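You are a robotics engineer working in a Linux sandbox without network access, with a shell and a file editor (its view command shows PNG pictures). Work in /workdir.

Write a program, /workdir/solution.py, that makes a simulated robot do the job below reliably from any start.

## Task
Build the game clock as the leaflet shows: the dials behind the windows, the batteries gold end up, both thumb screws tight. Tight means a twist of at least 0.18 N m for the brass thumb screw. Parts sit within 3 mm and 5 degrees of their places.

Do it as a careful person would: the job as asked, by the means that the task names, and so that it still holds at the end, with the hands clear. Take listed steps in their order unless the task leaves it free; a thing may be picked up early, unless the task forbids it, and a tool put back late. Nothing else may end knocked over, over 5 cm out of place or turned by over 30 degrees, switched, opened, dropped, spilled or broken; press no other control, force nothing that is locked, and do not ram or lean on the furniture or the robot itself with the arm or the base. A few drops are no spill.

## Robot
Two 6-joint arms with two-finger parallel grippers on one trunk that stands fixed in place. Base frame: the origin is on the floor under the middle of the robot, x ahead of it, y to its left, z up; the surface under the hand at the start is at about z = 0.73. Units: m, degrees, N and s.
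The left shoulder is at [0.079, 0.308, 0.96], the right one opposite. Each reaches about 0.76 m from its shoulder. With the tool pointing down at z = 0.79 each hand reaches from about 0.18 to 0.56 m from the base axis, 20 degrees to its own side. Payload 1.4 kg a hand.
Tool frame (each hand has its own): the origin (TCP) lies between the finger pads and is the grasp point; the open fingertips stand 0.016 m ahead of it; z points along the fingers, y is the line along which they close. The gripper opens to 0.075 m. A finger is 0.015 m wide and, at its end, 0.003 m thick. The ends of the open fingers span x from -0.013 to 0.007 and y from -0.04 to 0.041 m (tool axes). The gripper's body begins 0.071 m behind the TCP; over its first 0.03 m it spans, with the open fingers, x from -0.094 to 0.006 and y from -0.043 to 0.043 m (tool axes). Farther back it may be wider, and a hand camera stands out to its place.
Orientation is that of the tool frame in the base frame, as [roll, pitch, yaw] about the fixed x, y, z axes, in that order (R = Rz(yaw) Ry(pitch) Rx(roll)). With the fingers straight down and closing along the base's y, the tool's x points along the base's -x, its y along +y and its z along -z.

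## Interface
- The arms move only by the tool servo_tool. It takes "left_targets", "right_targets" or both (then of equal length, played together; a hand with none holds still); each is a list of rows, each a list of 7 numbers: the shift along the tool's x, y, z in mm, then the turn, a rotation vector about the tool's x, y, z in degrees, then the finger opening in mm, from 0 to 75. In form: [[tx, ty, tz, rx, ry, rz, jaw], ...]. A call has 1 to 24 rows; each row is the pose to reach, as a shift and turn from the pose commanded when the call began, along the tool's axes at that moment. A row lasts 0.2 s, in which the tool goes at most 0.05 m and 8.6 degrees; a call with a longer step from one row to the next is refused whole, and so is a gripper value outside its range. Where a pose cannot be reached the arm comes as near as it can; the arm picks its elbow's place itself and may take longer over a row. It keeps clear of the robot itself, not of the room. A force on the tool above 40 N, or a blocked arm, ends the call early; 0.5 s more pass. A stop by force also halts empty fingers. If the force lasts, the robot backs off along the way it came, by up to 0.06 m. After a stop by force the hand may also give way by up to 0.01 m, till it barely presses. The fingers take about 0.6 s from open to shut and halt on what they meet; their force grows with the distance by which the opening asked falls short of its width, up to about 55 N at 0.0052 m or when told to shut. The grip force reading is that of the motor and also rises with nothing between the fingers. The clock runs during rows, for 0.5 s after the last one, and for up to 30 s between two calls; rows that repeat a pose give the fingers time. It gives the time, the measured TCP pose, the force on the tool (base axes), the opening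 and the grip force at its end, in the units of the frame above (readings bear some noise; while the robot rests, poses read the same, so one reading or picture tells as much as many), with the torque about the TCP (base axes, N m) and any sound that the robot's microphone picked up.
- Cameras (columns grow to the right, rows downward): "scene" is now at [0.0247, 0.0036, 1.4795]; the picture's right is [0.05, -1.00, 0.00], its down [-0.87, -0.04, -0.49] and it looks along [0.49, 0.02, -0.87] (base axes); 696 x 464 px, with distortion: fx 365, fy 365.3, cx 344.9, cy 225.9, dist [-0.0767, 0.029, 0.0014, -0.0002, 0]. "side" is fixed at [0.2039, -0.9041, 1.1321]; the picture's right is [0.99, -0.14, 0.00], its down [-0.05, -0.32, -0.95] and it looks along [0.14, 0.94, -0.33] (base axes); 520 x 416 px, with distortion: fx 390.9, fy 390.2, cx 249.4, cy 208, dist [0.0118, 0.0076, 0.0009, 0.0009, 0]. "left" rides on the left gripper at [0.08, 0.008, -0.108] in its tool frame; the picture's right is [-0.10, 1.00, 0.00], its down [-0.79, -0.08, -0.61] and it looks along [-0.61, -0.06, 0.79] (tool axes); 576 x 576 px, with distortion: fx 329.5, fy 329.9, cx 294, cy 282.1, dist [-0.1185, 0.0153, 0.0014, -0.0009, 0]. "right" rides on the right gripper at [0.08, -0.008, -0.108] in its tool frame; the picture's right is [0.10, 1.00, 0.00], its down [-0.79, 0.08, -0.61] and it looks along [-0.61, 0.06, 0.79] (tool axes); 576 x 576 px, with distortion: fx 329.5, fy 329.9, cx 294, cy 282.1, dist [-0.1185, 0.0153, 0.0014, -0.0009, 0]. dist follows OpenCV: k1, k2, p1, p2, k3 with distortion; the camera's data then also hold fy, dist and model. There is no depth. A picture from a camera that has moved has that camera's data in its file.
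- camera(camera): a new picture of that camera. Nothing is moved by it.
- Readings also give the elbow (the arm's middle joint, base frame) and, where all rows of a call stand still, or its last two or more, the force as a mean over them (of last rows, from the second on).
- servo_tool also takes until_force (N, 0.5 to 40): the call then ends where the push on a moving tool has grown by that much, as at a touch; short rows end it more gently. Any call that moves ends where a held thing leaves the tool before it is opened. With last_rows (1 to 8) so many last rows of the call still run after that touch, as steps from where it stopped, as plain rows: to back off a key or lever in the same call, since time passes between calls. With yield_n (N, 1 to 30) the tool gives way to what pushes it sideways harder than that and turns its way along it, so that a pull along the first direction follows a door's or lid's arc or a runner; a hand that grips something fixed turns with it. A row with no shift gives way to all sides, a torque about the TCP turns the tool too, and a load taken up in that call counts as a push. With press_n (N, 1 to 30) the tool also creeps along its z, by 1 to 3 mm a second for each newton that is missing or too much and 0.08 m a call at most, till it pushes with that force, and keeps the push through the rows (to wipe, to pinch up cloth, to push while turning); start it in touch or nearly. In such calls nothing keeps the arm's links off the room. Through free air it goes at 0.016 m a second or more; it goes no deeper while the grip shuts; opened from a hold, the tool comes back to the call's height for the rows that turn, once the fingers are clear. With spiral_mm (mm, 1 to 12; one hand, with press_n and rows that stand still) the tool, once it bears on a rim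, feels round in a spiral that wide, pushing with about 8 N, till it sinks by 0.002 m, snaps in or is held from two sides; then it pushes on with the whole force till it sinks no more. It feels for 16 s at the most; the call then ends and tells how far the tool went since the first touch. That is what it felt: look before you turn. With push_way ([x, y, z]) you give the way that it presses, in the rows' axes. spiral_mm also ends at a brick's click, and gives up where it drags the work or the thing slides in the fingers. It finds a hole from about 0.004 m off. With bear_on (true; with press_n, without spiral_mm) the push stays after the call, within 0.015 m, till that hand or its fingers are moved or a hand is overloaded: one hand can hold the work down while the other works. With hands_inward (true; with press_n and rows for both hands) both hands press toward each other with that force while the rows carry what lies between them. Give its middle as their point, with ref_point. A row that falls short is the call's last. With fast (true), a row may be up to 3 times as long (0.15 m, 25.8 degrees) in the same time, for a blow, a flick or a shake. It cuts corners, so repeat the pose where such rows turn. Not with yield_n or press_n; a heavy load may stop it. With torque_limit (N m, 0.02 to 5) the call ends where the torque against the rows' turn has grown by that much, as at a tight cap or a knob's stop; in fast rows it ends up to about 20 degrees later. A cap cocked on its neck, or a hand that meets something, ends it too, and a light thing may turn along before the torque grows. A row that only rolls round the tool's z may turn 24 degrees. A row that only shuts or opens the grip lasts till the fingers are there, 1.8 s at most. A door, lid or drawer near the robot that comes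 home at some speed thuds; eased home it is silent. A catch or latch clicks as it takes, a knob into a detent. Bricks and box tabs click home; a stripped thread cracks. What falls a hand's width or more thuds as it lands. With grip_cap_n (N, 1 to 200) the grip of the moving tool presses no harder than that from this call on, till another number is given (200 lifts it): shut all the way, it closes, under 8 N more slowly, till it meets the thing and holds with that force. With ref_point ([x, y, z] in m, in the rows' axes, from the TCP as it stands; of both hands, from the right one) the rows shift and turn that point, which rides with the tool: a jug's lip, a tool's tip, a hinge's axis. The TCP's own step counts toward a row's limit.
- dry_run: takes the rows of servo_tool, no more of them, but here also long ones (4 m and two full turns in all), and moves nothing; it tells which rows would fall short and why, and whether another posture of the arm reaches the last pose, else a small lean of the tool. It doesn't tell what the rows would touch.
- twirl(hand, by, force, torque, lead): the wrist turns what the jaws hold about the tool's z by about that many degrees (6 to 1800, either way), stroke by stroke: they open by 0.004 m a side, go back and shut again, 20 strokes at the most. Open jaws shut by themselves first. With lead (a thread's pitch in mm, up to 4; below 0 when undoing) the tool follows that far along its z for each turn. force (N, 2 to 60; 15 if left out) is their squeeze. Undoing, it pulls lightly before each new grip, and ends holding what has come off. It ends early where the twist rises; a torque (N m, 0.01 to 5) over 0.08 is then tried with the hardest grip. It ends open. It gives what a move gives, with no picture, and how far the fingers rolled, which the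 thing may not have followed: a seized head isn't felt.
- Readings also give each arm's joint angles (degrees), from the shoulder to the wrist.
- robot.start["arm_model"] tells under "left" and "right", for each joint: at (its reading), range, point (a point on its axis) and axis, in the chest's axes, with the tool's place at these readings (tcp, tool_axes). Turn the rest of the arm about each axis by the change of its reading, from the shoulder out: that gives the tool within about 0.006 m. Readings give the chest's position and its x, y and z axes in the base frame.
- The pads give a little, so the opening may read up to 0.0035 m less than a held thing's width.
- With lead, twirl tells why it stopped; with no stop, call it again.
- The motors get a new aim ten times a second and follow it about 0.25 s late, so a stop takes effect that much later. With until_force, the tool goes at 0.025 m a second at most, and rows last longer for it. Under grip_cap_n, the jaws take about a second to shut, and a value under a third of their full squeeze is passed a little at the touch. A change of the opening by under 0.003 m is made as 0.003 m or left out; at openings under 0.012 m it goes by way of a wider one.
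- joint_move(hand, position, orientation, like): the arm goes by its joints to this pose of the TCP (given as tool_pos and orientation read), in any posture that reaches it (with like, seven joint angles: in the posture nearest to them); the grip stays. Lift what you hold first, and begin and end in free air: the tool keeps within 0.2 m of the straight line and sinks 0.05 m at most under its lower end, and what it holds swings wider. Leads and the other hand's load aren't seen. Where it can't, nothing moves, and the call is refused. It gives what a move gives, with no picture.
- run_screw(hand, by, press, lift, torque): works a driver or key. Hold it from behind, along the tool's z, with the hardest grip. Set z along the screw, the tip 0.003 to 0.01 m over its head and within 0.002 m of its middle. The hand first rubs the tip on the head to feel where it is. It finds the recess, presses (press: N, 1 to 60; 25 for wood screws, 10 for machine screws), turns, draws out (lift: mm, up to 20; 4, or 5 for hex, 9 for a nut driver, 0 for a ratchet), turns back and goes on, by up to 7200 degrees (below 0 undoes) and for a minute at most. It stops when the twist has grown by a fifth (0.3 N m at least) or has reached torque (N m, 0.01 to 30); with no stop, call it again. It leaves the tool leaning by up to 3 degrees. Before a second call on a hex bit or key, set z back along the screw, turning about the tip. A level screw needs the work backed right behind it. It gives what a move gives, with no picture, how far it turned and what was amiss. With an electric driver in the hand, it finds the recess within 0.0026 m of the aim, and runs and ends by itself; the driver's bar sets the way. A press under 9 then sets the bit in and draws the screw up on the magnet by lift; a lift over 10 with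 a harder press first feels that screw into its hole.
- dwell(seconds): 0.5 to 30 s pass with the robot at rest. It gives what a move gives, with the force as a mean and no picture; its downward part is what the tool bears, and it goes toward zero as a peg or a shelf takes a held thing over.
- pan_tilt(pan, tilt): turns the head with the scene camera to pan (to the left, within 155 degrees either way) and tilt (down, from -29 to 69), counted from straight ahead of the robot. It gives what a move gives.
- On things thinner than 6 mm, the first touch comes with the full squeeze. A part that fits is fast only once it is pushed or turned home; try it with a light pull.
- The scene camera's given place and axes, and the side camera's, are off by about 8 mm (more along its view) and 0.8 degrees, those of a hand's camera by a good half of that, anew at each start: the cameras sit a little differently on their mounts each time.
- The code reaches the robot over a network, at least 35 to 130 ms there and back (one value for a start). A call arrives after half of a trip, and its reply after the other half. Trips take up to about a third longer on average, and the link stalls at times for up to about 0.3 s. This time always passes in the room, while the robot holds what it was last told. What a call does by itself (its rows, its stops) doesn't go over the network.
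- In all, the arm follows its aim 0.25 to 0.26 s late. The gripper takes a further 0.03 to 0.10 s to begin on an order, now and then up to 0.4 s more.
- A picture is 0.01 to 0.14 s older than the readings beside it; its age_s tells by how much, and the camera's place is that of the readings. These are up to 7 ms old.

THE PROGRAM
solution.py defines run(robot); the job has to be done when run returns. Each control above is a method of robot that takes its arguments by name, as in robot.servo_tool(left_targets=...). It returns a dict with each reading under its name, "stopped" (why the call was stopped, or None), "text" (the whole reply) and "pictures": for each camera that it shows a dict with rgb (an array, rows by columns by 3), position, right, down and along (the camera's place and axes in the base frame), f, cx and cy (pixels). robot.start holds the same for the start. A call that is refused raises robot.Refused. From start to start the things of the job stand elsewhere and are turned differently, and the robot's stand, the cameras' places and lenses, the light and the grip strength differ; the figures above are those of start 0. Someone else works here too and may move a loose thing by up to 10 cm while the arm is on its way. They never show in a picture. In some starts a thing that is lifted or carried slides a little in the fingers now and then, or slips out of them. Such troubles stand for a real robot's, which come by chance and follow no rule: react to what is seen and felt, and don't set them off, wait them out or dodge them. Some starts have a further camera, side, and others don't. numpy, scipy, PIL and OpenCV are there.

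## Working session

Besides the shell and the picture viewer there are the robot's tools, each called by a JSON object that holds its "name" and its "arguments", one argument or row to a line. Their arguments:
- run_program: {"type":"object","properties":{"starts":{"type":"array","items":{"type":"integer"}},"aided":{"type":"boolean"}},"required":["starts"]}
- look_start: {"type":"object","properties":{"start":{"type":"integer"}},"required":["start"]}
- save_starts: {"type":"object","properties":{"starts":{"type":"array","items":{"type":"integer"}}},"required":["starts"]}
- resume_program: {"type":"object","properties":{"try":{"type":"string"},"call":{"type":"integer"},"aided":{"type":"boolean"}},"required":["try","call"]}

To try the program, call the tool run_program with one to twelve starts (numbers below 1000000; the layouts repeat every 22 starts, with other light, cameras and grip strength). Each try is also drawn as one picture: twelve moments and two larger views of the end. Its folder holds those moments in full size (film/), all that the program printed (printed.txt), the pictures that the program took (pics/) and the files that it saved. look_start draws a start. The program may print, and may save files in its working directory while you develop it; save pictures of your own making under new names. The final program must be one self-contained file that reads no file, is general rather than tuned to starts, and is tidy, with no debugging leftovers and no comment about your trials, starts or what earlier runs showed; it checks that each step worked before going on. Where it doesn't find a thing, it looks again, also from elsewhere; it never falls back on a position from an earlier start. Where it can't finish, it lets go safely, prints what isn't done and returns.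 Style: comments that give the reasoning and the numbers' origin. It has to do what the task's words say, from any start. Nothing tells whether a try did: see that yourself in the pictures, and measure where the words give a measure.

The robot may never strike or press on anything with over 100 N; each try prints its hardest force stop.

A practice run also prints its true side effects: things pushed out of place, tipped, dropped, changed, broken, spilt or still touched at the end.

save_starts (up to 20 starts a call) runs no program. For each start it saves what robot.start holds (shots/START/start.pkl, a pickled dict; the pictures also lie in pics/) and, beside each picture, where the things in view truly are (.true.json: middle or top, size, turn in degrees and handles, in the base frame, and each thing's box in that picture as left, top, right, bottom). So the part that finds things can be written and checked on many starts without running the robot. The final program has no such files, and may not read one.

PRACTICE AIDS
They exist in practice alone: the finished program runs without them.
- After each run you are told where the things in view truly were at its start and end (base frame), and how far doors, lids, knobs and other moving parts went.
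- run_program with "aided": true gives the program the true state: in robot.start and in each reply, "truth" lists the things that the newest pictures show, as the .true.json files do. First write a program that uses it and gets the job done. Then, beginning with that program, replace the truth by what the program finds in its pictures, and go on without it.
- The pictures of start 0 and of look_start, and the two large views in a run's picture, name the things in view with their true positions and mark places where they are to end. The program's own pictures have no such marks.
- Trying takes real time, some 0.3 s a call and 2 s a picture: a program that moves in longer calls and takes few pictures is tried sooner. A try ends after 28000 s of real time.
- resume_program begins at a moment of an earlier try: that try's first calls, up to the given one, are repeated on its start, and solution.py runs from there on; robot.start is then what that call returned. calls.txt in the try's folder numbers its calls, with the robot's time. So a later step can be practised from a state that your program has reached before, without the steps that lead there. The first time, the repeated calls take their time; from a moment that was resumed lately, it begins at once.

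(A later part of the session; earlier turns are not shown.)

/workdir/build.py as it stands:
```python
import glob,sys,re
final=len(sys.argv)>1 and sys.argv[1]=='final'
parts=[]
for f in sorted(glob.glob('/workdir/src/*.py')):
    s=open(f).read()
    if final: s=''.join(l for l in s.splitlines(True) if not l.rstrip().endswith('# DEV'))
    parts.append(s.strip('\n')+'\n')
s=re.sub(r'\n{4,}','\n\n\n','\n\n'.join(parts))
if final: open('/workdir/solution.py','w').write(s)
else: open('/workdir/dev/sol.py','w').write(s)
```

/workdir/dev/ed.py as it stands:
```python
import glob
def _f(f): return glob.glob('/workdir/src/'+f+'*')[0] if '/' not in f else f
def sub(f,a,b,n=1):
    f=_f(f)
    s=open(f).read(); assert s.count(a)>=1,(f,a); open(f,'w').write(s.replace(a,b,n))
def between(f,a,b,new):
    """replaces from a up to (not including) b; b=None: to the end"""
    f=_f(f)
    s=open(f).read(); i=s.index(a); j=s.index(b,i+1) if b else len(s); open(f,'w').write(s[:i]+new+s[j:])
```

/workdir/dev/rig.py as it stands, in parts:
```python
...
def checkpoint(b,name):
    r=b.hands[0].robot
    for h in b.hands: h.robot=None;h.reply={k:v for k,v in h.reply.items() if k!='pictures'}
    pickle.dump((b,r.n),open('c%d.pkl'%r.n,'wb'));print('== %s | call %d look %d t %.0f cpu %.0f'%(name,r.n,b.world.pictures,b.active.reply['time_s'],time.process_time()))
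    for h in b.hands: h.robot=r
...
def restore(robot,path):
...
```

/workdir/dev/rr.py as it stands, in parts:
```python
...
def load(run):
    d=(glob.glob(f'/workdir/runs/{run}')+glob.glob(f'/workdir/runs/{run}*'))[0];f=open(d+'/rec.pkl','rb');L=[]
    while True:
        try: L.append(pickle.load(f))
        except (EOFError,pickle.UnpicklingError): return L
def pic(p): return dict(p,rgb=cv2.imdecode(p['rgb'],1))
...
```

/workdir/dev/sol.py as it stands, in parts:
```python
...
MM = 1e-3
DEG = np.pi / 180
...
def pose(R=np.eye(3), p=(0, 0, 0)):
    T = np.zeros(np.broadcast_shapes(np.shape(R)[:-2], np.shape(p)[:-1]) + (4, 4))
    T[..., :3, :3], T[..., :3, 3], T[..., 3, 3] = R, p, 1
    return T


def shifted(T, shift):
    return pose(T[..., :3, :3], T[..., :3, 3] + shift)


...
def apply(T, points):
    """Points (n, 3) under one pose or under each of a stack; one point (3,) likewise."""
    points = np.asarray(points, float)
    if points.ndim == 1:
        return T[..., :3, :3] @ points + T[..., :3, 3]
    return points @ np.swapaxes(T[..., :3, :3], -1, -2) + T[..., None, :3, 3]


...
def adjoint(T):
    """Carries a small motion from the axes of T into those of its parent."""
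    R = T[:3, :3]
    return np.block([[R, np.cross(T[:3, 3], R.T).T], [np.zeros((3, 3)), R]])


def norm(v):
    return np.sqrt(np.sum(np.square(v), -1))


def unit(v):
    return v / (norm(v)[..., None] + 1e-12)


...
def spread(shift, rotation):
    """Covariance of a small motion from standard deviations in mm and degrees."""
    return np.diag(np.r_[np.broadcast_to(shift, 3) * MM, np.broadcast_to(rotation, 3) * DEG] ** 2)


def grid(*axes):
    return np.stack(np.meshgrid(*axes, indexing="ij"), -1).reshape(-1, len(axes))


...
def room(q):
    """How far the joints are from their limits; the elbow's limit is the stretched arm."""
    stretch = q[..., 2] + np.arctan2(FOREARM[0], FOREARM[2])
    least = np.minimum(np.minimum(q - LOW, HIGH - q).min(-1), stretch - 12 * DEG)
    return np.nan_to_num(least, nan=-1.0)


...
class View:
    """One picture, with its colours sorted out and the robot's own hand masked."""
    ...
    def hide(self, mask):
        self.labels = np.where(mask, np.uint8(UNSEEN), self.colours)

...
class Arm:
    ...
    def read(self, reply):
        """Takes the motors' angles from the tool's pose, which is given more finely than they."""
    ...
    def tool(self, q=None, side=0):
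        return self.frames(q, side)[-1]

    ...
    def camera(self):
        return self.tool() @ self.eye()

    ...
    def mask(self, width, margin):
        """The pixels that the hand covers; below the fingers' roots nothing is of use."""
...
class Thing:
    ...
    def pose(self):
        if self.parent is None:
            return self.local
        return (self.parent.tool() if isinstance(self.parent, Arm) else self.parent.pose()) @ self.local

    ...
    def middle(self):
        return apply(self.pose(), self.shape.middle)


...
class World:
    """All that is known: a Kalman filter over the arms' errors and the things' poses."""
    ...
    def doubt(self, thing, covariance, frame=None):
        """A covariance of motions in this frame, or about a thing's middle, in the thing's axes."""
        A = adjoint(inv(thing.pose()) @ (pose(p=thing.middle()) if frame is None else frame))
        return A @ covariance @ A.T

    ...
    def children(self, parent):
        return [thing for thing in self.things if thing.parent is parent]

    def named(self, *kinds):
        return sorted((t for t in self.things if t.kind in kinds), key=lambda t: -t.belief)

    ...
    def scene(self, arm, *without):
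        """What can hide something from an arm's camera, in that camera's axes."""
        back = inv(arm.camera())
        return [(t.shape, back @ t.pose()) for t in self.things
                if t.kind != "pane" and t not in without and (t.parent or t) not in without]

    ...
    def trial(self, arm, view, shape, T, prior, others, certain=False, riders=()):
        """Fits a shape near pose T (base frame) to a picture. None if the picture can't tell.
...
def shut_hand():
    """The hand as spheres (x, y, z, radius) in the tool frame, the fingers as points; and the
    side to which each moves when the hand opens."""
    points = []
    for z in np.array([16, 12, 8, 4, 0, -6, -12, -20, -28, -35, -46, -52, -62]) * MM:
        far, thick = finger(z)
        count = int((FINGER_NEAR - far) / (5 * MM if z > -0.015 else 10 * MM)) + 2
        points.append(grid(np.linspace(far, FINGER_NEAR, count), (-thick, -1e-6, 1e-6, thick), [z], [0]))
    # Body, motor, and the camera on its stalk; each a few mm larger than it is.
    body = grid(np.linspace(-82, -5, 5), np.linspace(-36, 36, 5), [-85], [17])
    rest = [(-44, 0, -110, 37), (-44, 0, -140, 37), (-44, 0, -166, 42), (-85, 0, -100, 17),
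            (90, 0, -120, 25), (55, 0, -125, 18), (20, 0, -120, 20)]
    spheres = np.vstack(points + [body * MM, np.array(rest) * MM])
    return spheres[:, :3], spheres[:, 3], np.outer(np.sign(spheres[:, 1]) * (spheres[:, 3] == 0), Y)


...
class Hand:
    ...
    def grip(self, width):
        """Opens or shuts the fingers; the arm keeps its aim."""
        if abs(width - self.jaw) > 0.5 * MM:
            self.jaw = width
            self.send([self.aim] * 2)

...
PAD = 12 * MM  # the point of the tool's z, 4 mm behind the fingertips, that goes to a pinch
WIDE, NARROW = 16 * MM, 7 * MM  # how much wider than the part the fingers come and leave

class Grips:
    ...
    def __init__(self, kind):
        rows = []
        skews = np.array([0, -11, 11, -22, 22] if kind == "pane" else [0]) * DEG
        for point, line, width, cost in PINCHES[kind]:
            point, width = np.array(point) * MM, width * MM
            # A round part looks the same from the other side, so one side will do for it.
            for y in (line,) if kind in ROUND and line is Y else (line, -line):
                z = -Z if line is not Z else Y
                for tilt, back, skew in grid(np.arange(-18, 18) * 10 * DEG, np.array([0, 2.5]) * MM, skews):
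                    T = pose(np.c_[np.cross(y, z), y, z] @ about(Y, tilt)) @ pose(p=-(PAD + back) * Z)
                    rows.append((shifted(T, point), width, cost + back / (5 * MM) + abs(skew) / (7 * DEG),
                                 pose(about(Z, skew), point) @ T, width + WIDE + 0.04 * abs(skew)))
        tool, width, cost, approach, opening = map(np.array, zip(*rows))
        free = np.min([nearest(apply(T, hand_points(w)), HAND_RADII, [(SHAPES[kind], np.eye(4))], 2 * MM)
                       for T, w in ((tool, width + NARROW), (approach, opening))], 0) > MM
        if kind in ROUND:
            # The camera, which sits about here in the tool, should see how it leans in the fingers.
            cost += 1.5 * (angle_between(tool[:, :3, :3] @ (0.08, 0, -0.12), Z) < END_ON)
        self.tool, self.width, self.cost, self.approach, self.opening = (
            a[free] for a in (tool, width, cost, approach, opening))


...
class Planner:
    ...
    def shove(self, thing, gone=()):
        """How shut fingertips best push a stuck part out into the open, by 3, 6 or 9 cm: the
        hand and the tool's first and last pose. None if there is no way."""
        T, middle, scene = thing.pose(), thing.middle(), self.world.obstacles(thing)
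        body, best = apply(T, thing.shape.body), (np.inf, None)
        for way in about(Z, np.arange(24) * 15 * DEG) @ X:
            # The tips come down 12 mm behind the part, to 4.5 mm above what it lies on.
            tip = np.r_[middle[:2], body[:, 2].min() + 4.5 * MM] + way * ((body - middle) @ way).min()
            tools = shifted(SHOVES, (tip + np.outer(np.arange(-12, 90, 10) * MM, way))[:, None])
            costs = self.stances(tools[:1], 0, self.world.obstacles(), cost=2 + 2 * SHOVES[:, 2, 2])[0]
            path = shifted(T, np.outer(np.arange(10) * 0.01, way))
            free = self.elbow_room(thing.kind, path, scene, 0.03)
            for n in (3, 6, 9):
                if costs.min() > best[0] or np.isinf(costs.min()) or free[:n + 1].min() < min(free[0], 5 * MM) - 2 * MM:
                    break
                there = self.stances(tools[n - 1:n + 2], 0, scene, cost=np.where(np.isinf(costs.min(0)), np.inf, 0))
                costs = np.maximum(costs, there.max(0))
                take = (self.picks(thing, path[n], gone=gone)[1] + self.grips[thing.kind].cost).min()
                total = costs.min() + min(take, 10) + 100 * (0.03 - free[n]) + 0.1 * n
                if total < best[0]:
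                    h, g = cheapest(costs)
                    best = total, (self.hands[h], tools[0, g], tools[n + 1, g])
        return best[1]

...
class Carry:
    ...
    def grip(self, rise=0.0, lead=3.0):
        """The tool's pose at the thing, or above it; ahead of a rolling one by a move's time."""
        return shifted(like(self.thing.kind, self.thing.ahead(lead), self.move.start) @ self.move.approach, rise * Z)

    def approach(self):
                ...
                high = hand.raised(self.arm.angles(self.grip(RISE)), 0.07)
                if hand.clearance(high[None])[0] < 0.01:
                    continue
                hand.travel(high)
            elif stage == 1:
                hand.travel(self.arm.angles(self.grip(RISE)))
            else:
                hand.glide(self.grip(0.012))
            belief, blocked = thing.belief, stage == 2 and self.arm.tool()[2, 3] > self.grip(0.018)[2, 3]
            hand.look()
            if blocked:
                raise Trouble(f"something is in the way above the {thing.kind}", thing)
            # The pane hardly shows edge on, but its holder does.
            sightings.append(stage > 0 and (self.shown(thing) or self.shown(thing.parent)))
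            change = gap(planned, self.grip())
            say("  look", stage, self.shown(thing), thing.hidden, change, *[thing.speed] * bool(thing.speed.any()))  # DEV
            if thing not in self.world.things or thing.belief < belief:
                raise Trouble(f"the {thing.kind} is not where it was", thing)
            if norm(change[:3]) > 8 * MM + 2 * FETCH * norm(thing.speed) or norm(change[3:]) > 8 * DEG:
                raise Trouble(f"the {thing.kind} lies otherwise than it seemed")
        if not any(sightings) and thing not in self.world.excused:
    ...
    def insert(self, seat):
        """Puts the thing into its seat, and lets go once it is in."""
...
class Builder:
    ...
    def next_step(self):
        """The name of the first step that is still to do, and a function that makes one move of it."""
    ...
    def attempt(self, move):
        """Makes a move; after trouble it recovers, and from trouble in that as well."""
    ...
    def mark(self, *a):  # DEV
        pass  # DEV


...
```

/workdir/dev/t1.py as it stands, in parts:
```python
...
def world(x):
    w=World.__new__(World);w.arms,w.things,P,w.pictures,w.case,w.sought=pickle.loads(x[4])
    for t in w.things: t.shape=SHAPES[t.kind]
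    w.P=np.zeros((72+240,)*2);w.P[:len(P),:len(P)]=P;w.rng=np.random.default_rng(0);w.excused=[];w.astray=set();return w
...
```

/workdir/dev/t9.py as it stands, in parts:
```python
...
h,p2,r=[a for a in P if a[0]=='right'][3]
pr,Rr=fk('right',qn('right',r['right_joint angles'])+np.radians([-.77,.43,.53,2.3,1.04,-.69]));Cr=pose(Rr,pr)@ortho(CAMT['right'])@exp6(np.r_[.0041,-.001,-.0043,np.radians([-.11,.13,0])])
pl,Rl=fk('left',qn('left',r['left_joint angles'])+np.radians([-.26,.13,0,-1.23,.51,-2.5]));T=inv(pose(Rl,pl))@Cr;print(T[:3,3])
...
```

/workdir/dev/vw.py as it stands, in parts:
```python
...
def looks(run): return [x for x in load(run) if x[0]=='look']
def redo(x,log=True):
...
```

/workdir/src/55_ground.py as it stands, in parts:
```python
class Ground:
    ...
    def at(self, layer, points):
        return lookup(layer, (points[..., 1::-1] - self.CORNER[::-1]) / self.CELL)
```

```bash
cd /workdir/dev; cat > /tmp/q2.py <<'E'
import sys; sys.path.insert(0,'/workdir/dev')
from vw import *
np.set_printoptions(precision=1,suppress=True,linewidth=200)
L=looks('039_start137')
T0=None
for i in (85,86,87,88,89,90,91,92):
    w,a,v,p=redo(L[i],False)
    top=w.named('top')[0]
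    if T0 is None: T0=top.pose()
    best=None
    for dz in np.arange(-40,41,8)*MM:
        T=shifted(T0,dz*Z);A=adjoint(inv(T)@pose(p=apply(T,top.shape.middle)))
        f=w.trial(a,v,top.shape,T,A@spread(6,2)@A.T,[],True)
        if f and (best is None or f.score>best.score): best=f
    cam=T0@inv(best.pose);bel=a.camera()
    print(i,'sc %.2f'%best.score,'true cam',cam[:3,3]/MM,'pitch %.1f'%(np.arcsin(cam[2,2])/DEG),'believed',bel[:3,3]/MM,'pitch %.1f'%(np.arcsin(bel[2,2])/DEG),'tool true',(cam@inv(a.eye()))[:3,3]/MM,'bel',a.tool()[:3,3]/MM)
E
python /tmp/q2.py; grep -n "59[3-9]\.[0-9]\|60[0-1]\.[0-9]" ../runs/039_start137/calls.txt | cut -c1-200
```

```text
85 sc 0.97 true cam [ 560.3 -204.8  879.4] pitch -1.7 believed [ 560.9 -205.   879.4] pitch -1.7 tool true [ 688.  -197.1  871.4] bel [ 688.5 -197.2  871.2]
86 sc 0.86 true cam [ 586.3 -200.4  802.1] pitch -3.2 believed [ 592.6 -199.1  803.7] pitch -2.8 tool true [ 713.6 -191.5  790.7] bel [ 719.9 -190.3  793. ]
87 sc 0.66 true cam [ 583.7 -201.4  776. ] pitch -3.6 believed [ 589.9 -199.9  775.6] pitch -3.6 tool true [ 710.9 -192.6  763.5] bel [ 717.2 -191.5  763.2]
88 sc 1.00 true cam [551.9 -78.1 925. ] pitch -19.3 believed [553.  -76.  924.7] pitch -19.4 tool true [669.6 -98.5 878.9] bel [670.5 -97.4 878.4]
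89 sc 0.97 true cam [ 557.2 -202.4  878.4] pitch -2.4 believed [ 557.8 -203.   878.3] pitch -2.4 tool true [ 684.7 -194.   868.7] bel [ 685.3 -194.3  868.5]
90 sc 0.91 true cam [ 597.1 -196.9  820.5] pitch -0.5 believed [ 591.7 -198.3  806.3] pitch -3.4 tool true [ 724.9 -188.8  815.1] bel [ 719.1 -190.2  794.4]
91 sc 0.67 true cam [ 584.2 -200.8  775.2] pitch -2.8 believed [ 590.2 -199.6  773.9] pitch -2.9 tool true [ 711.6 -192.   764.6] bel [ 717.6 -191.1  763.1]
92 sc 1.00 true cam [549.4 -71.8 923.8] pitch -19.7 believed [552.4 -75.8 923.5] pitch -19.8 tool true [666.3 -95.8 876.7] bel [669.7 -96.9 876.2]
344:344 594.0 s servo_tool
345:345 594.8 s joint_move
346:346 594.9 s camera
347:347 597.0 s servo_tool
348:348 597.8 s joint_move
349:349 597.9 s camera
350:350 600.0 s servo_tool
351:351 600.1 s camera
352:352 601.5 s servo_tool
```

```bash
cd /workdir/dev; cat rr.py | head -30; cat > /tmp/q3.py <<'E'
import sys; sys.path.insert(0,'/workdir/dev')
from vw import *
import glob
np.set_printoptions(precision=1,suppress=True,linewidth=200)
for d in sorted(glob.glob('/workdir/runs/03[5-9]_*')):
    run=os.path.basename(d)
    try: R=load(run)
    except Exception as e: continue
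    n=-1;last=None
    for x in R:
        if x[0]=='read': last=x[1]
        if x[0]!='look': continue
        n+=1
        if last is None or last[x[1]+'_joint angles'][3]>37: continue
        try: arms,things,P,pics,case,sought=pickle.loads(x[4])
        except Exception: continue
        for t in things: t.shape=SHAPES[t.kind]
        w=World.__new__(World);w.arms,w.things,w.rng=arms,things,np.random.default_rng(0);w.pictures=pics
        a=arms[x[1]=='right'];v=View(pic(x[2]),a.lens);v.hide(a.mask(a.width,3))
        c=[t for t in things if t.shape.radius>0.05 and t.kind!='pane' and t.parent is None and t.belief>2 and norm(t.middle()-a.tool()[:3,3])<0.16]
        if not c: continue
        t=min(c,key=lambda t:norm(t.middle()-a.tool()[:3,3]));T0=t.pose();best=None
        for dz in np.arange(-24,25,8)*MM:
            T=shifted(T0,dz*Z);A=adjoint(inv(T)@pose(p=apply(T,t.shape.middle)))
            f=w.trial(a,v,t.shape,T,A@spread(6,2)@A.T,w.scene(a,t),True,w.children(t))
            if f and (best is None or f.score>best.score): best=f
        if not best: continue
        cam=T0@inv(best.pose);bel=a.camera();out=unit((bel[:3,3]-a.base[:3,3])*(1,1,0));dd=((cam@inv(a.eye()))[:3,3]-a.tool()[:3,3])/MM
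        print(run,n,x[1][0],t.kind[:8],'q',a.q/DEG,'sc %.2f'%best.score,'out %.1f up %.1f pitch %.1f'%(dd@out,dd[2],(np.arcsin(cam[2,2])-np.arcsin(bel[2,2]))/DEG))
E
OMP_NUM_THREADS=1 python /tmp/q3.py 2>&1 | tail -70
```

```text
"""reading and replaying rec.pkl"""
import os; os.environ['OMP_NUM_THREADS']='1'; os.environ['OPENBLAS_NUM_THREADS']='1'
import pickle,glob
from rp import *
def load(run):
    d=(glob.glob(f'/workdir/runs/{run}')+glob.glob(f'/workdir/runs/{run}*'))[0];f=open(d+'/rec.pkl','rb');L=[]
    while True:
        try: L.append(pickle.load(f))
        except (EOFError,pickle.UnpicklingError): return L
def pic(p): return dict(p,rgb=cv2.imdecode(p['rgb'],1))
def play(run,each=None,log=False,limit=999,L=None):
    L=L or load(run);w=World(L[0][1]);n=0
    if log: w.note=lambda arm,view,k,f,tag:f and print('     %s %s sc %.2f sup %.2f ag %.2f sp %.2f sh %.2f'%(k,tag,f.score,f.support,f.agree,f.spill,f.share))
    for x in L:
        if x[0]=='read':
            for a in w.arms: q=a.q;a.read(x[1]);w.moved(a,norm(a.q-q))
        if x[0]=='look':
            a=w.arms[x[1]=='right'];p=pic(x[2])
            for b,s in zip(w.arms,x[3]): b.side=s
            if log: print('view',n)
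            v=w.digest(a,p);n+=1
            if each: each(w,a,v,p)
            if n>=limit: break
    return w
def gmap(w):
    g=w.ground;im=np.zeros(g.SIZE+(3,),np.uint8);im[g.room>0]=(60,60,60);im[g.inside>0]=(0,90,90);im[g.bare>0]=(0,160,160);im[(g.strange>0)&(g.bare==0)]+=np.uint8((90,0,0));im[g.free<0,2]=220
    im=cv2.resize(im,None,fx=3,fy=3,interpolation=0)
    for t in w.things:
        p=(apply(t.pose(),t.shape.body)[:,1::-1]-g.CORNER[::-1])/g.CELL*3+1
        cv2.polylines(im,[cv2.convexHull(p.astype(np.int32))],True,(255,255,0))
035_start1 31 r case q [ 14.9  64.8 -54.1 -37.   46.3  61.1] sc 0.69 out -0.7 up -1.3 pitch 0.1
035_start1 91 r top q [-23.2  62.4 -55.8  -8.2   1.   27.1] sc 0.98 out 0.2 up -0.3 pitch 0.2
035_start16 61 l movement q [-33.   64.8 -55.7 -18.1   5.3  35.3] sc 1.00 out 0.2 up 1.1 pitch 0.3
035_start16 128 l holder q [-52.1  65.2 -54.7 -27.6  42.4  65.2] sc 1.00 out 0.4 up 4.4 pitch 0.2
035_start16 137 l holder q [ 51.8  75.6 -56.9 -10.3 -53.1 -74.6] sc 1.00 out 0.8 up 1.0 pitch -0.0
035_start16 138 l holder q [ 51.6  77.8 -55.2 -14.2 -53.1 -73.8] sc 0.97 out -0.2 up -0.7 pitch -0.0
035_start16 139 l holder q [ 51.9  75.3 -56.3 -11.6 -52.9 -73.4] sc 1.00 out -0.1 up -0.2 pitch -0.0
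035_start16 143 l rocker r q [-28.7  81.  -60.8 -17.5  35.8 -87.1] sc 0.87 out 1.4 up -4.3 pitch 1.4
035_start16 144 l rocker r q [-28.5  81.6 -57.2 -22.5  36.  -87. ] sc 0.93 out 2.2 up -2.3 pitch 1.4
035_start16 145 l rocker r q [-28.4  80.8 -61.  -17.7  36.5 -86.6] sc 0.87 out 0.3 up -6.6 pitch 1.7
035_start17 53 r rocker q [ 11.   72.5 -55.5 -26.3  30.3  64.6] sc 1.00 out -1.0 up 0.3 pitch 0.1
035_start18 53 r movement q [ 15.2  72.2 -62.  -63.6  23.4  11.4] sc 1.00 out -6.5 up 1.5 pitch 0.6
035_start20 21 l case q [-32.2  65.6 -54.  -49.5   5.6   8. ] sc 0.86 out -0.4 up 0.3 pitch 0.1
035_start20 39 l movement q [-18.3  59.3 -60.8  -5.8   1.1   8. ] sc 1.00 out -1.9 up 2.3 pitch 0.1
035_start20 81 r top q [ -1.1  65.5 -54.7 -50.7  13.1  11.7] sc 1.00 out 0.7 up 0.2 pitch -0.0
035_start3 53 l movement q [-61.9  64.4 -53.7 -40.6 -16.7 -30.4] sc 0.87 out -0.8 up -1.0 pitch 0.2
035_start5 39 l pane hol q [-13.8  73.2 -53.1 -28.1  42.5 -88.5] sc 0.81 out -3.7 up -0.2 pitch 0.5
035_start5 61 r case q [ 54.4  57.8 -52.9 -37.1  18.9  27.6] sc 0.78 out -5.0 up -1.3 pitch -0.0
035_start8 64 r case q [ 52.9  63.  -63.1 -43.1  -3.6  -6.2] sc 0.83 out -2.8 up -1.7 pitch -0.2
035_start8 68 r case q [ 52.9  58.5 -53.7 -48.8  -3.2  -6.2] sc 0.95 out 0.6 up 0.3 pitch -0.2
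036_start110 52 r holder q [ 61.2  70.6 -54.1 -20.7   0.2 -22.2] sc 0.96 out -2.8 up 2.9 pitch 0.0
036_start110 79 r top q [  6.7  70.5 -55.5 -25.3   6.7  46.2] sc 0.97 out -3.0 up -0.3 pitch -0.2
036_start115 109 r case q [ 57.9  60.6 -59.6 -33.4  18.5  26.6] sc -0.82 out -3.5 up -6.6 pitch 1.6
036_start115 175 l rocker q [ 27.   63.5 -54.3 -23.6   8.   33.2] sc 1.00 out -1.5 up -2.4 pitch -1.0
036_start115 197 r case q [ 68.7  61.9 -56.2 -34.4 -25.1 -30.5] sc 0.34 out 8.0 up -16.4 pitch -0.2
036_start116 44 r case q [ 28.6  71.2 -55.2 -49.8  36.2 -53.1] sc 0.81 out 0.3 up 1.2 pitch 0.1
036_start116 95 r case q [ 50.1  58.  -53.6 -23.   23.3  55.1] sc 0.95 out 0.2 up 0.0 pitch 0.1
036_start117 25 r pane hol q [ 30.2  72.4 -56.1 -67.8  42.5  31.2] sc 0.96 out -1.2 up 0.9 pitch 0.2
036_start117 26 r pane hol q [ 30.4  74.7 -54.  -71.7  42.2  31.1] sc 0.97 out -0.2 up -0.2 pitch -0.1
036_start119 37 l pane hol q [-14.8  70.7 -56.7 -40.7  57.5  60.1] sc 1.00 out -0.1 up 1.0 pitch 0.2
036_start119 41 l pane hol q [-14.9  72.4 -58.2 -39.   57.5  60.2] sc 1.00 out -0.2 up 0.7 pitch 0.2
036_start119 45 l pane hol q [-14.7  72.7 -58.3 -38.6  57.6  59.8] sc 1.00 out -0.5 up 0.0 pitch 0.5
036_start119 46 l pane hol q [-14.6  72.  -55.  -44.2  57.6  60.3] sc 1.00 out 0.4 up -0.1 pitch 0.4
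036_start119 49 l pane hol q [-14.7  72.8 -56.8 -40.8  57.5  60. ] sc 1.00 out -0.1 up 0.2 pitch 0.3
036_start119 50 l pane hol q [-14.5  72.  -53.6 -44.9  57.5  60.1] sc 1.00 out 0.1 up -0.0 pitch 0.3
036_start119 51 l pane hol q [-15.   72.8 -58.8 -39.9  57.6  59.9] sc 0.80 out 0.2 up -1.0 pitch 0.4
036_start121 108 l top q [-32.7  68.1 -60.7 -47.7  -9.9 -11.4] sc 0.98 out 0.3 up 1.0 pitch 0.2
036_start122 113 r closed c q [  56.    61.9  -54.1  -10.4   19.7 -100.1] sc 0.97 out -1.8 up -3.4 pitch 0.9
036_start123 84 r case q [ 59.6  63.3 -54.8 -44.6 -17.1 -20.1] sc 0.68 out -0.1 up -23.6 pitch 0.3
036_start124 8 r case q [ 48.9  58.9 -54.6 -32.2 -23.6  58.3] sc 0.80 out 0.8 up 0.7 pitch -0.3
036_start124 18 l case q [-32.2  55.4 -55.5 -25.   18.3  38.9] sc 0.97 out -0.2 up 0.2 pitch 0.5
036_start124 78 l top q [-52.1  60.9 -53.1  -9.6  -3.2  47.7] sc 0.96 out -1.4 up -1.5 pitch 0.4
036_start128 49 r movement q [ 15.5  70.5 -58.9 -64.8  23.7  10.5] sc 0.97 out -3.1 up 3.8 pitch 0.6
039_start137 86 r top q [ 11.3  80.6 -61.5 -65.2  -9.1  -4.7] sc 0.85 out -6.5 up -2.3 pitch -0.3
039_start137 87 r top q [ 11.2  83.1 -60.4 -68.   -9.2  -4.8] sc 0.67 out -6.5 up 0.3 pitch -0.0
039_start137 90 r top q [ 11.4  81.7 -64.4 -62.8  -9.7  -4.8] sc 0.92 out 6.0 up 20.8 pitch 2.9
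039_start137 91 r top q [ 11.3  82.  -57.7 -70.4  -9.4  -4.7] sc 0.73 out -6.2 up 1.5 pitch 0.1
039_start139 74 l case q [-60.8  56.9 -54.3 -21.9  -9.5 -27.4] sc 0.86 out 0.4 up 0.4 pitch -0.2
039_start140 183 r closed c q [  61.8   63.7  -54.6  -24.1   30.  -110.8] sc 0.83 out -3.3 up -4.3 pitch -1.7
039_start142 104 r closed c q [ 49.5  57.5 -58.2  -9.7  -0.7  -1.7] sc 0.90 out 0.3 up -1.7 pitch 0.2
039_start142 107 r closed c q [ 49.7  56.9 -54.8 -12.1  -1.1  -1.4] sc 0.90 out 0.0 up -0.5 pitch -0.0
039_start148 53 l movement q [-33.2  64.7 -56.3 -16.8   5.8  35.4] sc 1.00 out -0.4 up 2.1 pitch 0.2
039_start148 117 l holder q [-52.2  68.7 -58.7 -25.2  43.8  67.8] sc 1.00 out 1.9 up 6.3 pitch 0.4
039_start148 126 l holder q [ 32.6  63.8 -57.5 -12.9  17.8  21.8] sc 1.00 out 1.1 up -1.4 pitch -1.2
039_start149 57 r rocker q [  9.9  74.9 -60.6 -21.4  31.   69.9] sc 0.99 out -2.6 up -1.3 pitch 0.4
039_start149 58 r rocker q [ 10.   77.4 -58.2 -25.9  30.9  69.9] sc 0.99 out -0.6 up 0.2 pitch -0.0
039_start149 81 r top q [ -6.5  70.1 -55.5 -22.9   5.   15.5] sc 0.94 out -1.1 up -0.3 pitch -0.1
039_start149 107 r closed c q [ 32.   78.  -56.3 -22.9  38.7 -73.1] sc 0.34 out 0.2 up 2.9 pitch -0.8
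039_start149 108 r closed c q [ 32.3  80.3 -54.4 -27.1  38.7 -73.6] sc 0.40 out -0.2 up 0.2 pitch -0.1
039_start149 109 r closed c q [ 32.4  77.3 -54.9 -24.3  38.8 -73.8] sc 0.31 out 0.1 up -0.6 pitch -0.6
039_start152 21 l pane hol q [  3.1  64.  -57.1 -15.3 -17.5 -62.9] sc 0.94 out -1.9 up -0.1 pitch -0.1
039_start152 93 r top q [ -0.9  65.7 -54.8 -50.4  13.   12.2] sc 0.99 out 2.7 up 0.2 pitch -0.2
```

```bash
cd /workdir/dev; cat > /tmp/q4.py <<'E'
import sys; sys.path.insert(0,'/workdir/dev')
from rr import *
R=load('039_start137')
for x in R:
    if x[0]=='read' and 576<x[1]['time_s']<604:
        r=x[1];print(r['time_s'],r['right_contact_force'],r['right_ft_torque'],r['right_elbow'],r['right_joint angles'],'|',r['text'][:160].replace('\n',' '))
E
python /tmp/q4.py; ls ../runs/039_start137/pics | sed -n 170,186p;  cat ../runs/039_start137/pics/*349*.json 2>/dev/null | head -30
```

```text
576.7 [-1.2, -0.5, 0.1] [-0.02, 0.03, 0.01] [0.302, -0.2509, 1.0949] [11.5, 59.1, 0.0, 53.9, 19.6, 99.5, 4.4] | time_s: 576.7 left_tool_pos: [0.2184, 0.4578, 1.0773] left_orientation: [179.9, 20.4, -135.5] left_contact_force: [0.3, 0.3, -0.7] left_ft_torque: [0.02, -0.05,
577.5 [-4.9, -0.9, 0.4] [-0.01, -0.04, 0.06] [0.3021, -0.25, 1.0951] [11.6, 59.3, 0.0, 53.7, 19.9, 99.7, 4.8] | time_s: 577.5 left_tool_pos: [0.2184, 0.4578, 1.0773] left_orientation: [179.9, 20.5, -135.5] left_contact_force: [0.0, 0.4, -1.0] left_ft_torque: [-0.02, -0.08
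579.7 [6.0, 0.9, -0.3] [-0.03, 0.1, 0.01] [0.3351, -0.245, 1.0051] [11.3, 80.2, 0.0, 29.1, 24.8, 99.1, 4.7] | time_s: 579.7 left_tool_pos: [0.2183, 0.4578, 1.0774] left_orientation: [179.9, 20.5, -135.5] left_contact_force: [-0.3, -0.3, -0.2] left_ft_torque: [0.02, -0.0
580.5 [6.0, 1.1, 0.0] [0.02, 0.02, -0.04] [0.3349, -0.2449, 1.003] [11.3, 80.6, 0.0, 28.4, 24.9, 99.1, 4.7] | time_s: 580.5 left_tool_pos: [0.2183, 0.4578, 1.0775] left_orientation: [179.9, 20.5, -135.5] left_contact_force: [0.1, -0.4, -1.8] left_ft_torque: [0.03, -0.03
582.6 [-3.6, -0.8, 2.2] [-0.03, 0.06, 0.02] [0.337, -0.2451, 0.991] [11.2, 83.2, 0.0, 29.4, 22.0, 99.2, 4.8] | time_s: 582.6 left_tool_pos: [0.218, 0.4575, 1.0774] left_orientation: [179.9, 20.5, -135.4] left_contact_force: [0.3, 0.1, -0.4] left_ft_torque: [0.05, -0.05, 
585.3 [-2.8, -0.8, -3.4] [0.01, -0.07, 0.04] [0.307, -0.251, 1.0871] [11.3, 61.3, 0.0, 59.6, 14.5, 99.2, 4.9] | time_s: 585.3 left_tool_pos: [0.218, 0.4576, 1.0775] left_orientation: [179.9, 20.5, -135.4] left_contact_force: [0.8, 0.3, -0.5] left_ft_torque: [0.01, -0.09, 
589.4 [-0.4, -0.7, 2.1] [-0.04, 0.01, 0.0] [0.306, -0.24, 1.084] [13.8, 62.1, 0.0, 48.2, 27.1, 84.3, 58.0] | time_s: 589.4 left_tool_pos: [0.218, 0.4576, 1.0776] left_orientation: [179.9, 20.6, -135.4] left_contact_force: [0.6, 0.5, -0.6] left_ft_torque: [0.02, -0.08, 
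590.2 [-0.3, 0.2, 2.1] [-0.08, 0.0, 0.01] [0.306, -0.24, 1.084] [13.8, 62.1, 0.0, 48.2, 27.2, 84.3, 58.0] | time_s: 590.2 left_tool_pos: [0.2179, 0.4576, 1.0777] left_orientation: [179.9, 20.6, -135.4] left_contact_force: [1.2, 0.5, -0.5] left_ft_torque: [-0.01, -0.07
594.0 [4.3, 0.8, -0.5] [0.04, 0.02, -0.01] [0.301, -0.25, 1.096] [11.6, 59.0, 0.0, 54.2, 20.3, 99.4, 5.0] | time_s: 594.0 left_tool_pos: [0.2178, 0.4578, 1.0778] left_orientation: [179.9, 20.6, -135.4] left_contact_force: [0.7, 0.6, 0.3] left_ft_torque: [-0.01, -0.01,
594.8 [-2.6, -0.1, -0.5] [0.01, 0.02, 0.01] [0.3019, -0.2509, 1.0959] [11.5, 59.1, 0.0, 54.1, 20.3, 99.4, 4.9] | time_s: 594.8 left_tool_pos: [0.2178, 0.4578, 1.0778] left_orientation: [179.9, 20.6, -135.4] left_contact_force: [0.5, -0.6, 0.0] left_ft_torque: [0.0, -0.02, 
597.0 [6.0, 1.9, 0.8] [0.01, 0.11, -0.05] [0.3349, -0.2451, 1.004] [11.4, 80.3, 0.0, 27.8, 26.3, 99.7, 4.8] | time_s: 597.0 left_tool_pos: [0.2177, 0.4578, 1.0779] left_orientation: [179.9, 20.6, -135.3] left_contact_force: [1.6, -0.3, 0.3] left_ft_torque: [-0.01, 0.01,
597.8 [5.3, 1.6, 0.0] [0.02, 0.1, -0.01] [0.3361, -0.2439, 0.999] [11.4, 81.6, 0.0, 25.7, 27.2, 99.7, 4.8] | time_s: 597.8 left_tool_pos: [0.2177, 0.4578, 1.0779] left_orientation: [179.9, 20.6, -135.3] left_contact_force: [0.3, 1.1, 0.4] left_ft_torque: [0.03, -0.04, 
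600.0 [-11.1, -2.8, 1.8] [0.03, -0.07, -0.01] [0.3361, -0.245, 0.9969] [11.3, 81.9, 0.0, 32.5, 19.5, 99.3, 4.6] | time_s: 600.0 left_tool_pos: [0.2177, 0.4578, 1.0779] left_orientation: [179.9, 20.6, -135.3] left_contact_force: [0.2, 0.0, 0.2] left_ft_torque: [0.0, -0.05, -
601.5 [4.0, 0.8, 0.8] [0.01, 0.05, -0.03] [0.3371, -0.2448, 0.983] [11.3, 84.9, 0.0, 27.4, 21.4, 99.3, 4.6] | time_s: 601.5 left_tool_pos: [0.2177, 0.4578, 1.0781] left_orientation: [179.9, 20.6, -135.3] left_contact_force: [0.5, 0.2, -0.1] left_ft_torque: [0.01, -0.02,
602.7 [-4.0, -1.0, 1.1] [0.0, -0.09, -0.01] [0.337, -0.2449, 0.9891] [11.3, 83.8, 0.0, 30.4, 19.0, 99.2, 4.6] | time_s: 602.7 left_tool_pos: [0.2177, 0.4578, 1.0781] left_orientation: [179.9, 20.6, -135.3] left_contact_force: [1.2, 1.4, -0.7] left_mean force: [0.92, 0.3, 
603.9 [-4.3, -0.7, 0.2] [0.02, -0.05, 0.0] [0.3369, -0.245, 0.988] [11.3, 84.0, 0.0, 29.9, 19.3, 98.8, 4.7] | time_s: 603.9 left_tool_pos: [0.2177, 0.4578, 1.0781] left_orientation: [179.9, 20.6, -135.3] left_contact_force: [0.6, 0.2, 0.7] left_mean force: [0.93, 0.65, 
355_left.png
360_left.json
360_left.png
362_left.json
362_left.png
366_left.json
366_left.png
369_left.json
369_left.png
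375_right.json
375_right.png
379_right.json
379_right.png
381_right.json
381_right.png
385_right.json
385_right.png
```

```bash
cd /workdir/dev; cat > /tmp/e.py <<'E'
import sys; sys.path.insert(0,'/workdir/dev')
from ed import *
sub('70','''grid(np.arange(-18, 18) * 10 * DEG, np.array([0, 2.5]) * MM, skews):''','''grid(TILTS, np.array([0, 2.5]) * MM, skews):''')
sub('70','''WIDE, NARROW =''','''# How the fingers may lean at a pinch; 55 degrees is as far as the camera stays off the table.
TILTS = np.r_[np.arange(-18, 18) * 10, -55, 55] * DEG
WIDE, NARROW =''')
sub('60','(90, 0, -120, 25)','(90, 0, -120, 19)')
sub('75','''                total = costs.min() + min(take, 10) + 100 * (0.03 - free[n]) + 0.1 * n
''','''                # If that does not free it, another shove may; but not from farther out.
                far = self.world.ground.at(self.world.ground.reach, path[n, :3, 3]) > 0.5
                total = costs.min() + (take if far else min(take, 10)) + 100 * (0.03 - free[n]) + 0.1 * n
''')
sub('80','''            belief, blocked = thing.belief, stage == 2 and self.arm.tool()[2, 3] > self.grip(0.018)[2, 3]
''','''            belief, blocked = thing.belief, stage == 2 and self.arm.tool()[2, 3] > self.grip(0.018)[2, 3]
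            if room(self.arm.q) < 8 * DEG:
                # An arm that is almost stretched may stand 6 mm from where it is read.
                thing.play = self.world.doubt(thing, spread(4, 0.5))
''')
E
python /tmp/e.py; cd ..; python build.py; cd dev; cat why.py; python why.py 039_start137:328 top | tail -20; cat ../src/55_ground.py
```

```text
"""why.py run[:call] kind : why a thing has no grip"""
from mock import *
def why(b,t,gone=()):
    p=b.planner;g=p.grips[t.kind];poses=alike(t.kind,t.pose());tools=poses[:,None]@g.approach
    ok=workable(tools);T=tools[ok];W=np.broadcast_to(g.opening,ok.shape)[ok];st=p.strain(T)
    print(t.kind,np.round(t.middle()*1000),'axis',np.round(t.pose()[:3,2],2),'workable',ok.sum(),'reach',np.isfinite(st).sum(0))
    for h,hand in enumerate(b.hands):
        s=np.isfinite(st[:,h])
        if not s.any(): continue
        q=hand.arm.angles(T[s]);base=hand.clearance(q,W[s],scene=[],cap=.012,alone=True)
        pts,rad=hand.spheres(hand.arm,q,W[s])
        D={o.kind+'%d'%i:nearest(pts,rad,[(o.shape,o.pose())],.012) for i,o in enumerate(b.world.things) if o is not t and o.kind not in gone}
        tot=np.min([base]+list(D.values()),0)
        for i in np.argsort(-tot)[:4]:
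            print('  ',hand.arm.name,'tilt %.0f close.z %.2f base %.1f'%(angle_between(T[s][i,:3,2],-Z)/DEG,T[s][i,2,1],base[i]*1000),{k:round(v[i]*1000,1) for k,v in D.items() if v[i]<.005})
if __name__=='__main__':
    r,*n=sys.argv[1].split(':');b=restore(cp(r,*map(int,n)))
    for t in b.world.things:
        if t.kind==sys.argv[2]: why(b,t,sys.argv[3:])
        elif t.kind in('holder',): print(t.kind,np.round(t.middle()*1000),np.round(t.pose()[:3,0],2))
holder [ 410. -181.  741.] [-0.  1. -0.]
holder [411. 420. 741.] [0. 1. 0.]
top [ 731. -147.  745.] axis [-0. -0.  1.] workable 276 reach [ 0 14]
   right tilt 50 close.z 0.00 base 12.0 {}
   right tilt 50 close.z 0.00 base 12.0 {}
   right tilt 55 close.z 0.00 base 4.7 {}
   right tilt 55 close.z 0.00 base 4.7 {}
class Ground:
    """A map of the table in 1 cm cells: where its top was seen, and where something unknown."""
    CELL, CORNER, SIZE = 0.01, np.array([-0.2, -1.2]), (140, 240)

    def __init__(self, arms):
        cells = self.CORNER + grid(*map(np.arange, self.SIZE)) * self.CELL
        self.points = np.c_[cells, np.full(len(cells), TABLE)]
        self.reach = np.min([norm(cells - arm.base[:2, 3]) for arm in arms], 0).reshape(self.SIZE)
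        self.bare, self.strange, self.under = np.zeros((3, *self.SIZE), np.uint8)
        # Where the arms stand at the start, and round their feet, there is no wall.
        self.stood = np.zeros(self.SIZE, bool)
        for arm in arms:
            for centre, radius in [*zip(*arm_spheres(arm.frames())), (arm.base[:3, 3], 0.15),
                                   (arm.camera()[:3, 3], 0.02), (arm.tool()[:3, 3], 0.04)]:
                self.stood |= (norm(cells - centre[:2]) < radius + 0.02).reshape(self.SIZE)
        self.settle()

    def record(self, labels, lens, camera, things):
        """labels: a picture's, with the known things blanked. things: those just seen."""
        seen = apply(inv(camera), self.points)
        label = np.where(norm(seen) < 0.8, lookup(labels, lens.project(seen)), UNSEEN).reshape(self.SIZE)
        self.bare |= label == COLOURS.index("table")
        self.strange += (label != COLOURS.index("table")) & (label != UNSEEN) & (self.strange < 2)
        for thing in things:
            cells = (apply(thing.pose(), thing.shape.body)[:, 1::-1] - self.CORNER[::-1]) / self.CELL
            cv2.fillConvexPoly(self.under, cv2.convexHull(cells.round().astype(np.int32)), 1)
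        self.settle()

    def settle(self):
        """Works out how far each cell lies inside the table, from walls and from the unknown.

        A room is convex, so there is no wall within the hull of all that is known to be free.
        The leaflet stands behind the parts, 0.3 m high. So beyond the near half metre, a low
        hand keeps to where table or a part was seen, or to gaps in that under 9 cm wide.
        """
        def hull(mask):
            filled = np.zeros(self.SIZE, np.uint8)
            if mask.any():
                cv2.fillConvexPoly(filled, cv2.convexHull(cv2.findNonZero(mask)), 1)
            return filled

        def opened(mask, size):
            return cv2.morphologyEx(mask.astype(np.uint8), cv2.MORPH_OPEN, np.ones((size, size)))

        top, unknown = hull(opened(self.bare, 3)), 1 - (self.bare | self.under)
        tall = cv2.dilate(opened(unknown, 9), np.ones((5, 5))) & unknown & (self.reach > 0.52)
        self.inside, self.room, self.free, self.apart = (
            cv2.distanceTransform(a, cv2.DIST_L2, 5) * self.CELL - self.CELL
            for a in (top, hull(top | self.stood), 1 - tall, 1 - opened(unknown, 3)))

    def at(self, layer, points):
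        return lookup(layer, (points[..., 1::-1] - self.CORNER[::-1]) / self.CELL)
```

```bash
cd /workdir/dev; cat >> rig.py <<'E'
@quiet
def some(robot,table):
    """table: (checkpoint, number of moves); the one whose time matches is taken"""
    def when(p): return max(h.reply['time_s'] for h in pickle.load(open(p,'rb'))[0].hands)
    path,n=min(((f'/workdir/runs/{p}.pkl',n) for p,n in table),key=lambda e:abs(when(e[0])-robot.start['time_s']))
    print(path,when(path),robot.start['time_s']);b=restore(robot,path)
    for _ in range(n):
        name,move=b.next_step()
        if not name: break
        b.mark(name);b.attempt(move)
    checkpoint(b,'end');print('The last:',b.next_step()[0])
E
cat > ../solution.py <<'E'
import os; os.environ['OMP_NUM_THREADS']='1'; os.environ['OPENBLAS_NUM_THREADS']='1'
import sys; sys.path.insert(0,'/workdir/dev')
from rig import *
def run(robot): some(robot,[('039_start137/c328',3),('039_start140/c707',2),('039_start152/c448',4),('036_start117/c397',4),('039_start139/c567',3)])
E
grep "^==" ../runs/039_start152/log.txt | sed -n 14,24p; grep "^==" ../runs/036_start117/log.txt | sed -n 12,20p;  grep "^==" ../runs/039_start139/log.txt | sed -n 14,26p
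```

```text
== the top (part 7) | call 350 look 93 t 648 cpu 82
== the top (part 7) | call 373 look 99 t 685 cpu 85
== the black plunger (part 8) | call 406 look 107 t 736 cpu 88
== the white plunger (part 9) | call 440 look 117 t 789 cpu 91
== the white plunger (part 9) | call 448 look 119 t 802 cpu 91
== the white plunger (part 9) | call 456 look 120 t 821 cpu 93
== the white plunger (part 9) | call 460 look 121 t 828 cpu 94
== the white plunger (part 9) | call 464 look 122 t 835 cpu 96
== the white plunger (part 9) | call 468 look 123 t 842 cpu 98
== the white plunger (part 9) | call 472 look 124 t 850 cpu 100
== the white plunger (part 9) | call 476 look 125 t 860 cpu 101
== the top (part 7) | call 321 look 82 t 588 cpu 116
== the black plunger (part 8) | call 352 look 91 t 635 cpu 121
== the white plunger (part 9) | call 384 look 99 t 683 cpu 124
== the white plunger (part 9) | call 397 look 103 t 702 cpu 126
== the white plunger (part 9) | call 401 look 104 t 712 cpu 128
== the white plunger (part 9) | call 405 look 105 t 719 cpu 130
== the white plunger (part 9) | call 409 look 106 t 727 cpu 132
== the white plunger (part 9) | call 413 look 107 t 734 cpu 134
== the white plunger (part 9) | call 418 look 108 t 745 cpu 137
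== the white plunger (part 9) | call 479 look 126 t 876 cpu 116
== the screw (part 10) | call 506 look 134 t 913 cpu 118
== the screw (part 11) | call 541 look 143 t 972 cpu 123
== the screw (part 11) | call 567 look 149 t 1014 cpu 125
== tightening screw 1 | call 600 look 159 t 1066 cpu 128
== tightening screw 2 | call 694 look 177 t 1319 cpu 134
== tightening screw 2 | call 831 look 204 t 1664 cpu 142
== checking the screw | call 975 look 232 t 2007 cpu 150
== tightening screw 2 | call 976 look 233 t 2007 cpu 150
== checking the screw | call 991 look 237 t 2029 cpu 152
== tightening screw 2 | call 995 look 239 t 2032 cpu 152
== tightening screw 2 | call 1008 look 242 t 2050 cpu 153
== checking the screw | call 1148 look 268 t 2385 cpu 161
```

{"name": "resume_program", "arguments": {
  "try": "039_start137",
  "call": 328
}}

```text
start 137: the program ran to its end; ended at 600 s after 15 calls; force stops 0; side effects: none; picture: runs/040_start137/film.png
truly, at the start (base frame, m): wooden clock case middle [0.561, 0.127, 0.782], turned 104.0 degrees; clear dial pane middle [0.623, 0.365, 0.778], turned -92.0 degrees; clock movement middle [0.433, 0.594, 0.768], turned -3.0 degrees; blue battery middle [0.505, 0.269, 0.755], turned -180.0 degrees; black clock plunger middle [0.56, 0.307, 0.75], turned 124.0 degrees; clock movement middle [0.503, -0.136, 0.768], turned -43.0 degrees; blue battery middle [0.458, -0.235, 0.755], turned 179.0 degrees; white clock plunger middle [0.354, -0.03, 0.75], turned 41.0 degrees; orange rocker bar middle [0.405, 0.26, 0.734], turned -40.0 degrees; wooden clock top middle [0.731, -0.146, 0.745], turned 91.0 degrees; brass thumb screw middle [0.358, 0.397, 0.739], turned -100.0 degrees; brass thumb screw middle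 [0.365, -0.165, 0.739], turned -76.0 degrees; small parts holder middle [0.41, 0.42, 0.741], turned -90.0 degrees; small parts holder middle [0.41, -0.18, 0.741], turned -90.0 degrees; rocker rest middle [0.445, 0.12, 0.736], turned -90.0 degrees
truly, at the end (base frame, m): wooden clock case middle [0.479, 0.32, 0.782], turned 75.0 degrees; clear dial pane middle [0.507, 0.313, 0.785], turned -105.0 degrees; clock movement middle [0.479, 0.275, 0.784], turned 75.0 degrees; blue battery middle [0.45, 0.283, 0.801], turned 142.0 degrees; black clock plunger middle [0.56, 0.307, 0.75], turned 124.0 degrees; clock movement middle [0.5, 0.358, 0.784], turned 75.0 degrees; blue battery middle [0.471, 0.366, 0.801], turned -135.0 degrees; white clock plunger middle [0.354, -0.03, 0.75], turned 41.0 degrees; orange rocker bar middle [0.479, 0.319, 0.826], turned 75.0 degrees; wooden clock top middle [0.731, -0.146, 0.745], turned 91.0 degrees; brass thumb screw middle [0.358, 0.397, 0.739], turned -100.0 degrees; brass thumb screw middle [0.365, -0.165, 0.739], turned -76.0 degrees; small parts holder middle [0.41, -0.18, 0.741], turned -90.0 degrees; small parts holder middle [0.41, 0.42, 0.741], turned -90.0 degrees; game clock leaflet middle [0.809, 0.213, 0.863], turned -83.0 degrees; rocker rest middle [0.445, 0.12, 0.736], turned -90.0 degrees
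3x 'time_s'. | 3x CRASH | 1x The last: the top (part 7)
```

{"name": "resume_program", "arguments": {
  "try": "039_start152",
  "call": 448
}}

```text
start 152: the program ran to its end; ended at 851 s after 20 calls; force stops 0; side effects: none; picture: runs/041_start152/film.png
truly, at the start (base frame, m): wooden clock case middle [0.597, -0.03, 0.782], turned 67.0 degrees; clear dial pane middle [0.581, 0.313, 0.778], turned -61.0 degrees; clock movement middle [0.503, 0.145, 0.768], turned -101.0 degrees; blue battery middle [0.376, 0.238, 0.755], turned 66.0 degrees; black clock plunger middle [0.671, 0.135, 0.75], turned -125.0 degrees; clock movement middle [0.482, -0.311, 0.768], turned 84.0 degrees; blue battery middle [0.556, -0.283, 0.755], turned 69.0 degrees; white clock plunger middle [0.394, -0.163, 0.75], turned 89.0 degrees; orange rocker bar middle [0.483, -0.119, 0.734], turned -96.0 degrees; wooden clock top middle [0.699, -0.276, 0.745], turned -164.0 degrees; brass thumb screw middle [0.581, 0.178, 0.739], turned 17.0 degrees; brass thumb screw middle [0.421, -0.097, 0.739], turned -66.0 degrees; small parts holder middle [0.41, -0.28, 0.741], turned -90.0 degrees; rocker rest middle [0.445, 0.02, 0.736], turned -90.0 degrees; small parts holder middle [0.412, 0.197, 0.741], turned -91.0 degrees; pane holder middle [0.582, 0.313, 0.74], turned -61.0 degrees
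truly, at the end (base frame, m): wooden clock case middle [0.378, 0.42, 0.782], turned 90.0 degrees; clear dial pane middle [0.406, 0.42, 0.785], turned 90.0 degrees; clock movement middle [0.388, 0.377, 0.784], turned 90.0 degrees; blue battery middle [0.359, 0.377, 0.801], turned 85.0 degrees; black clock plunger middle [0.379, 0.377, 0.85], turned -136.0 degrees; clock movement middle [0.389, 0.463, 0.784], turned 90.0 degrees; blue battery middle [0.359, 0.463, 0.801], turned -10.0 degrees; white clock plunger middle [0.607, -0.187, 0.742], turned 76.0 degrees; orange rocker bar middle [0.379, 0.42, 0.826], turned 90.0 degrees; wooden clock top middle [0.378, 0.42, 0.843], turned -90.0 degrees; brass thumb screw middle [0.581, 0.178, 0.739], turned 17.0 degrees; brass thumb screw middle [0.421, -0.097, 0.739], turned -66.0 degrees; small parts holder middle [0.41, -0.28, 0.741], turned -90.0 degrees; rocker rest middle [0.445, 0.02, 0.736], turned -90.0 degrees; small parts holder middle [0.412, 0.197, 0.741], turned -91.0 degrees; game clock leaflet middle [0.862, 0.037, 0.863], turned -80.0 degrees
4x 'time_s'. | 4x CRASH | 1x The last: the white plunger (part 9)
```

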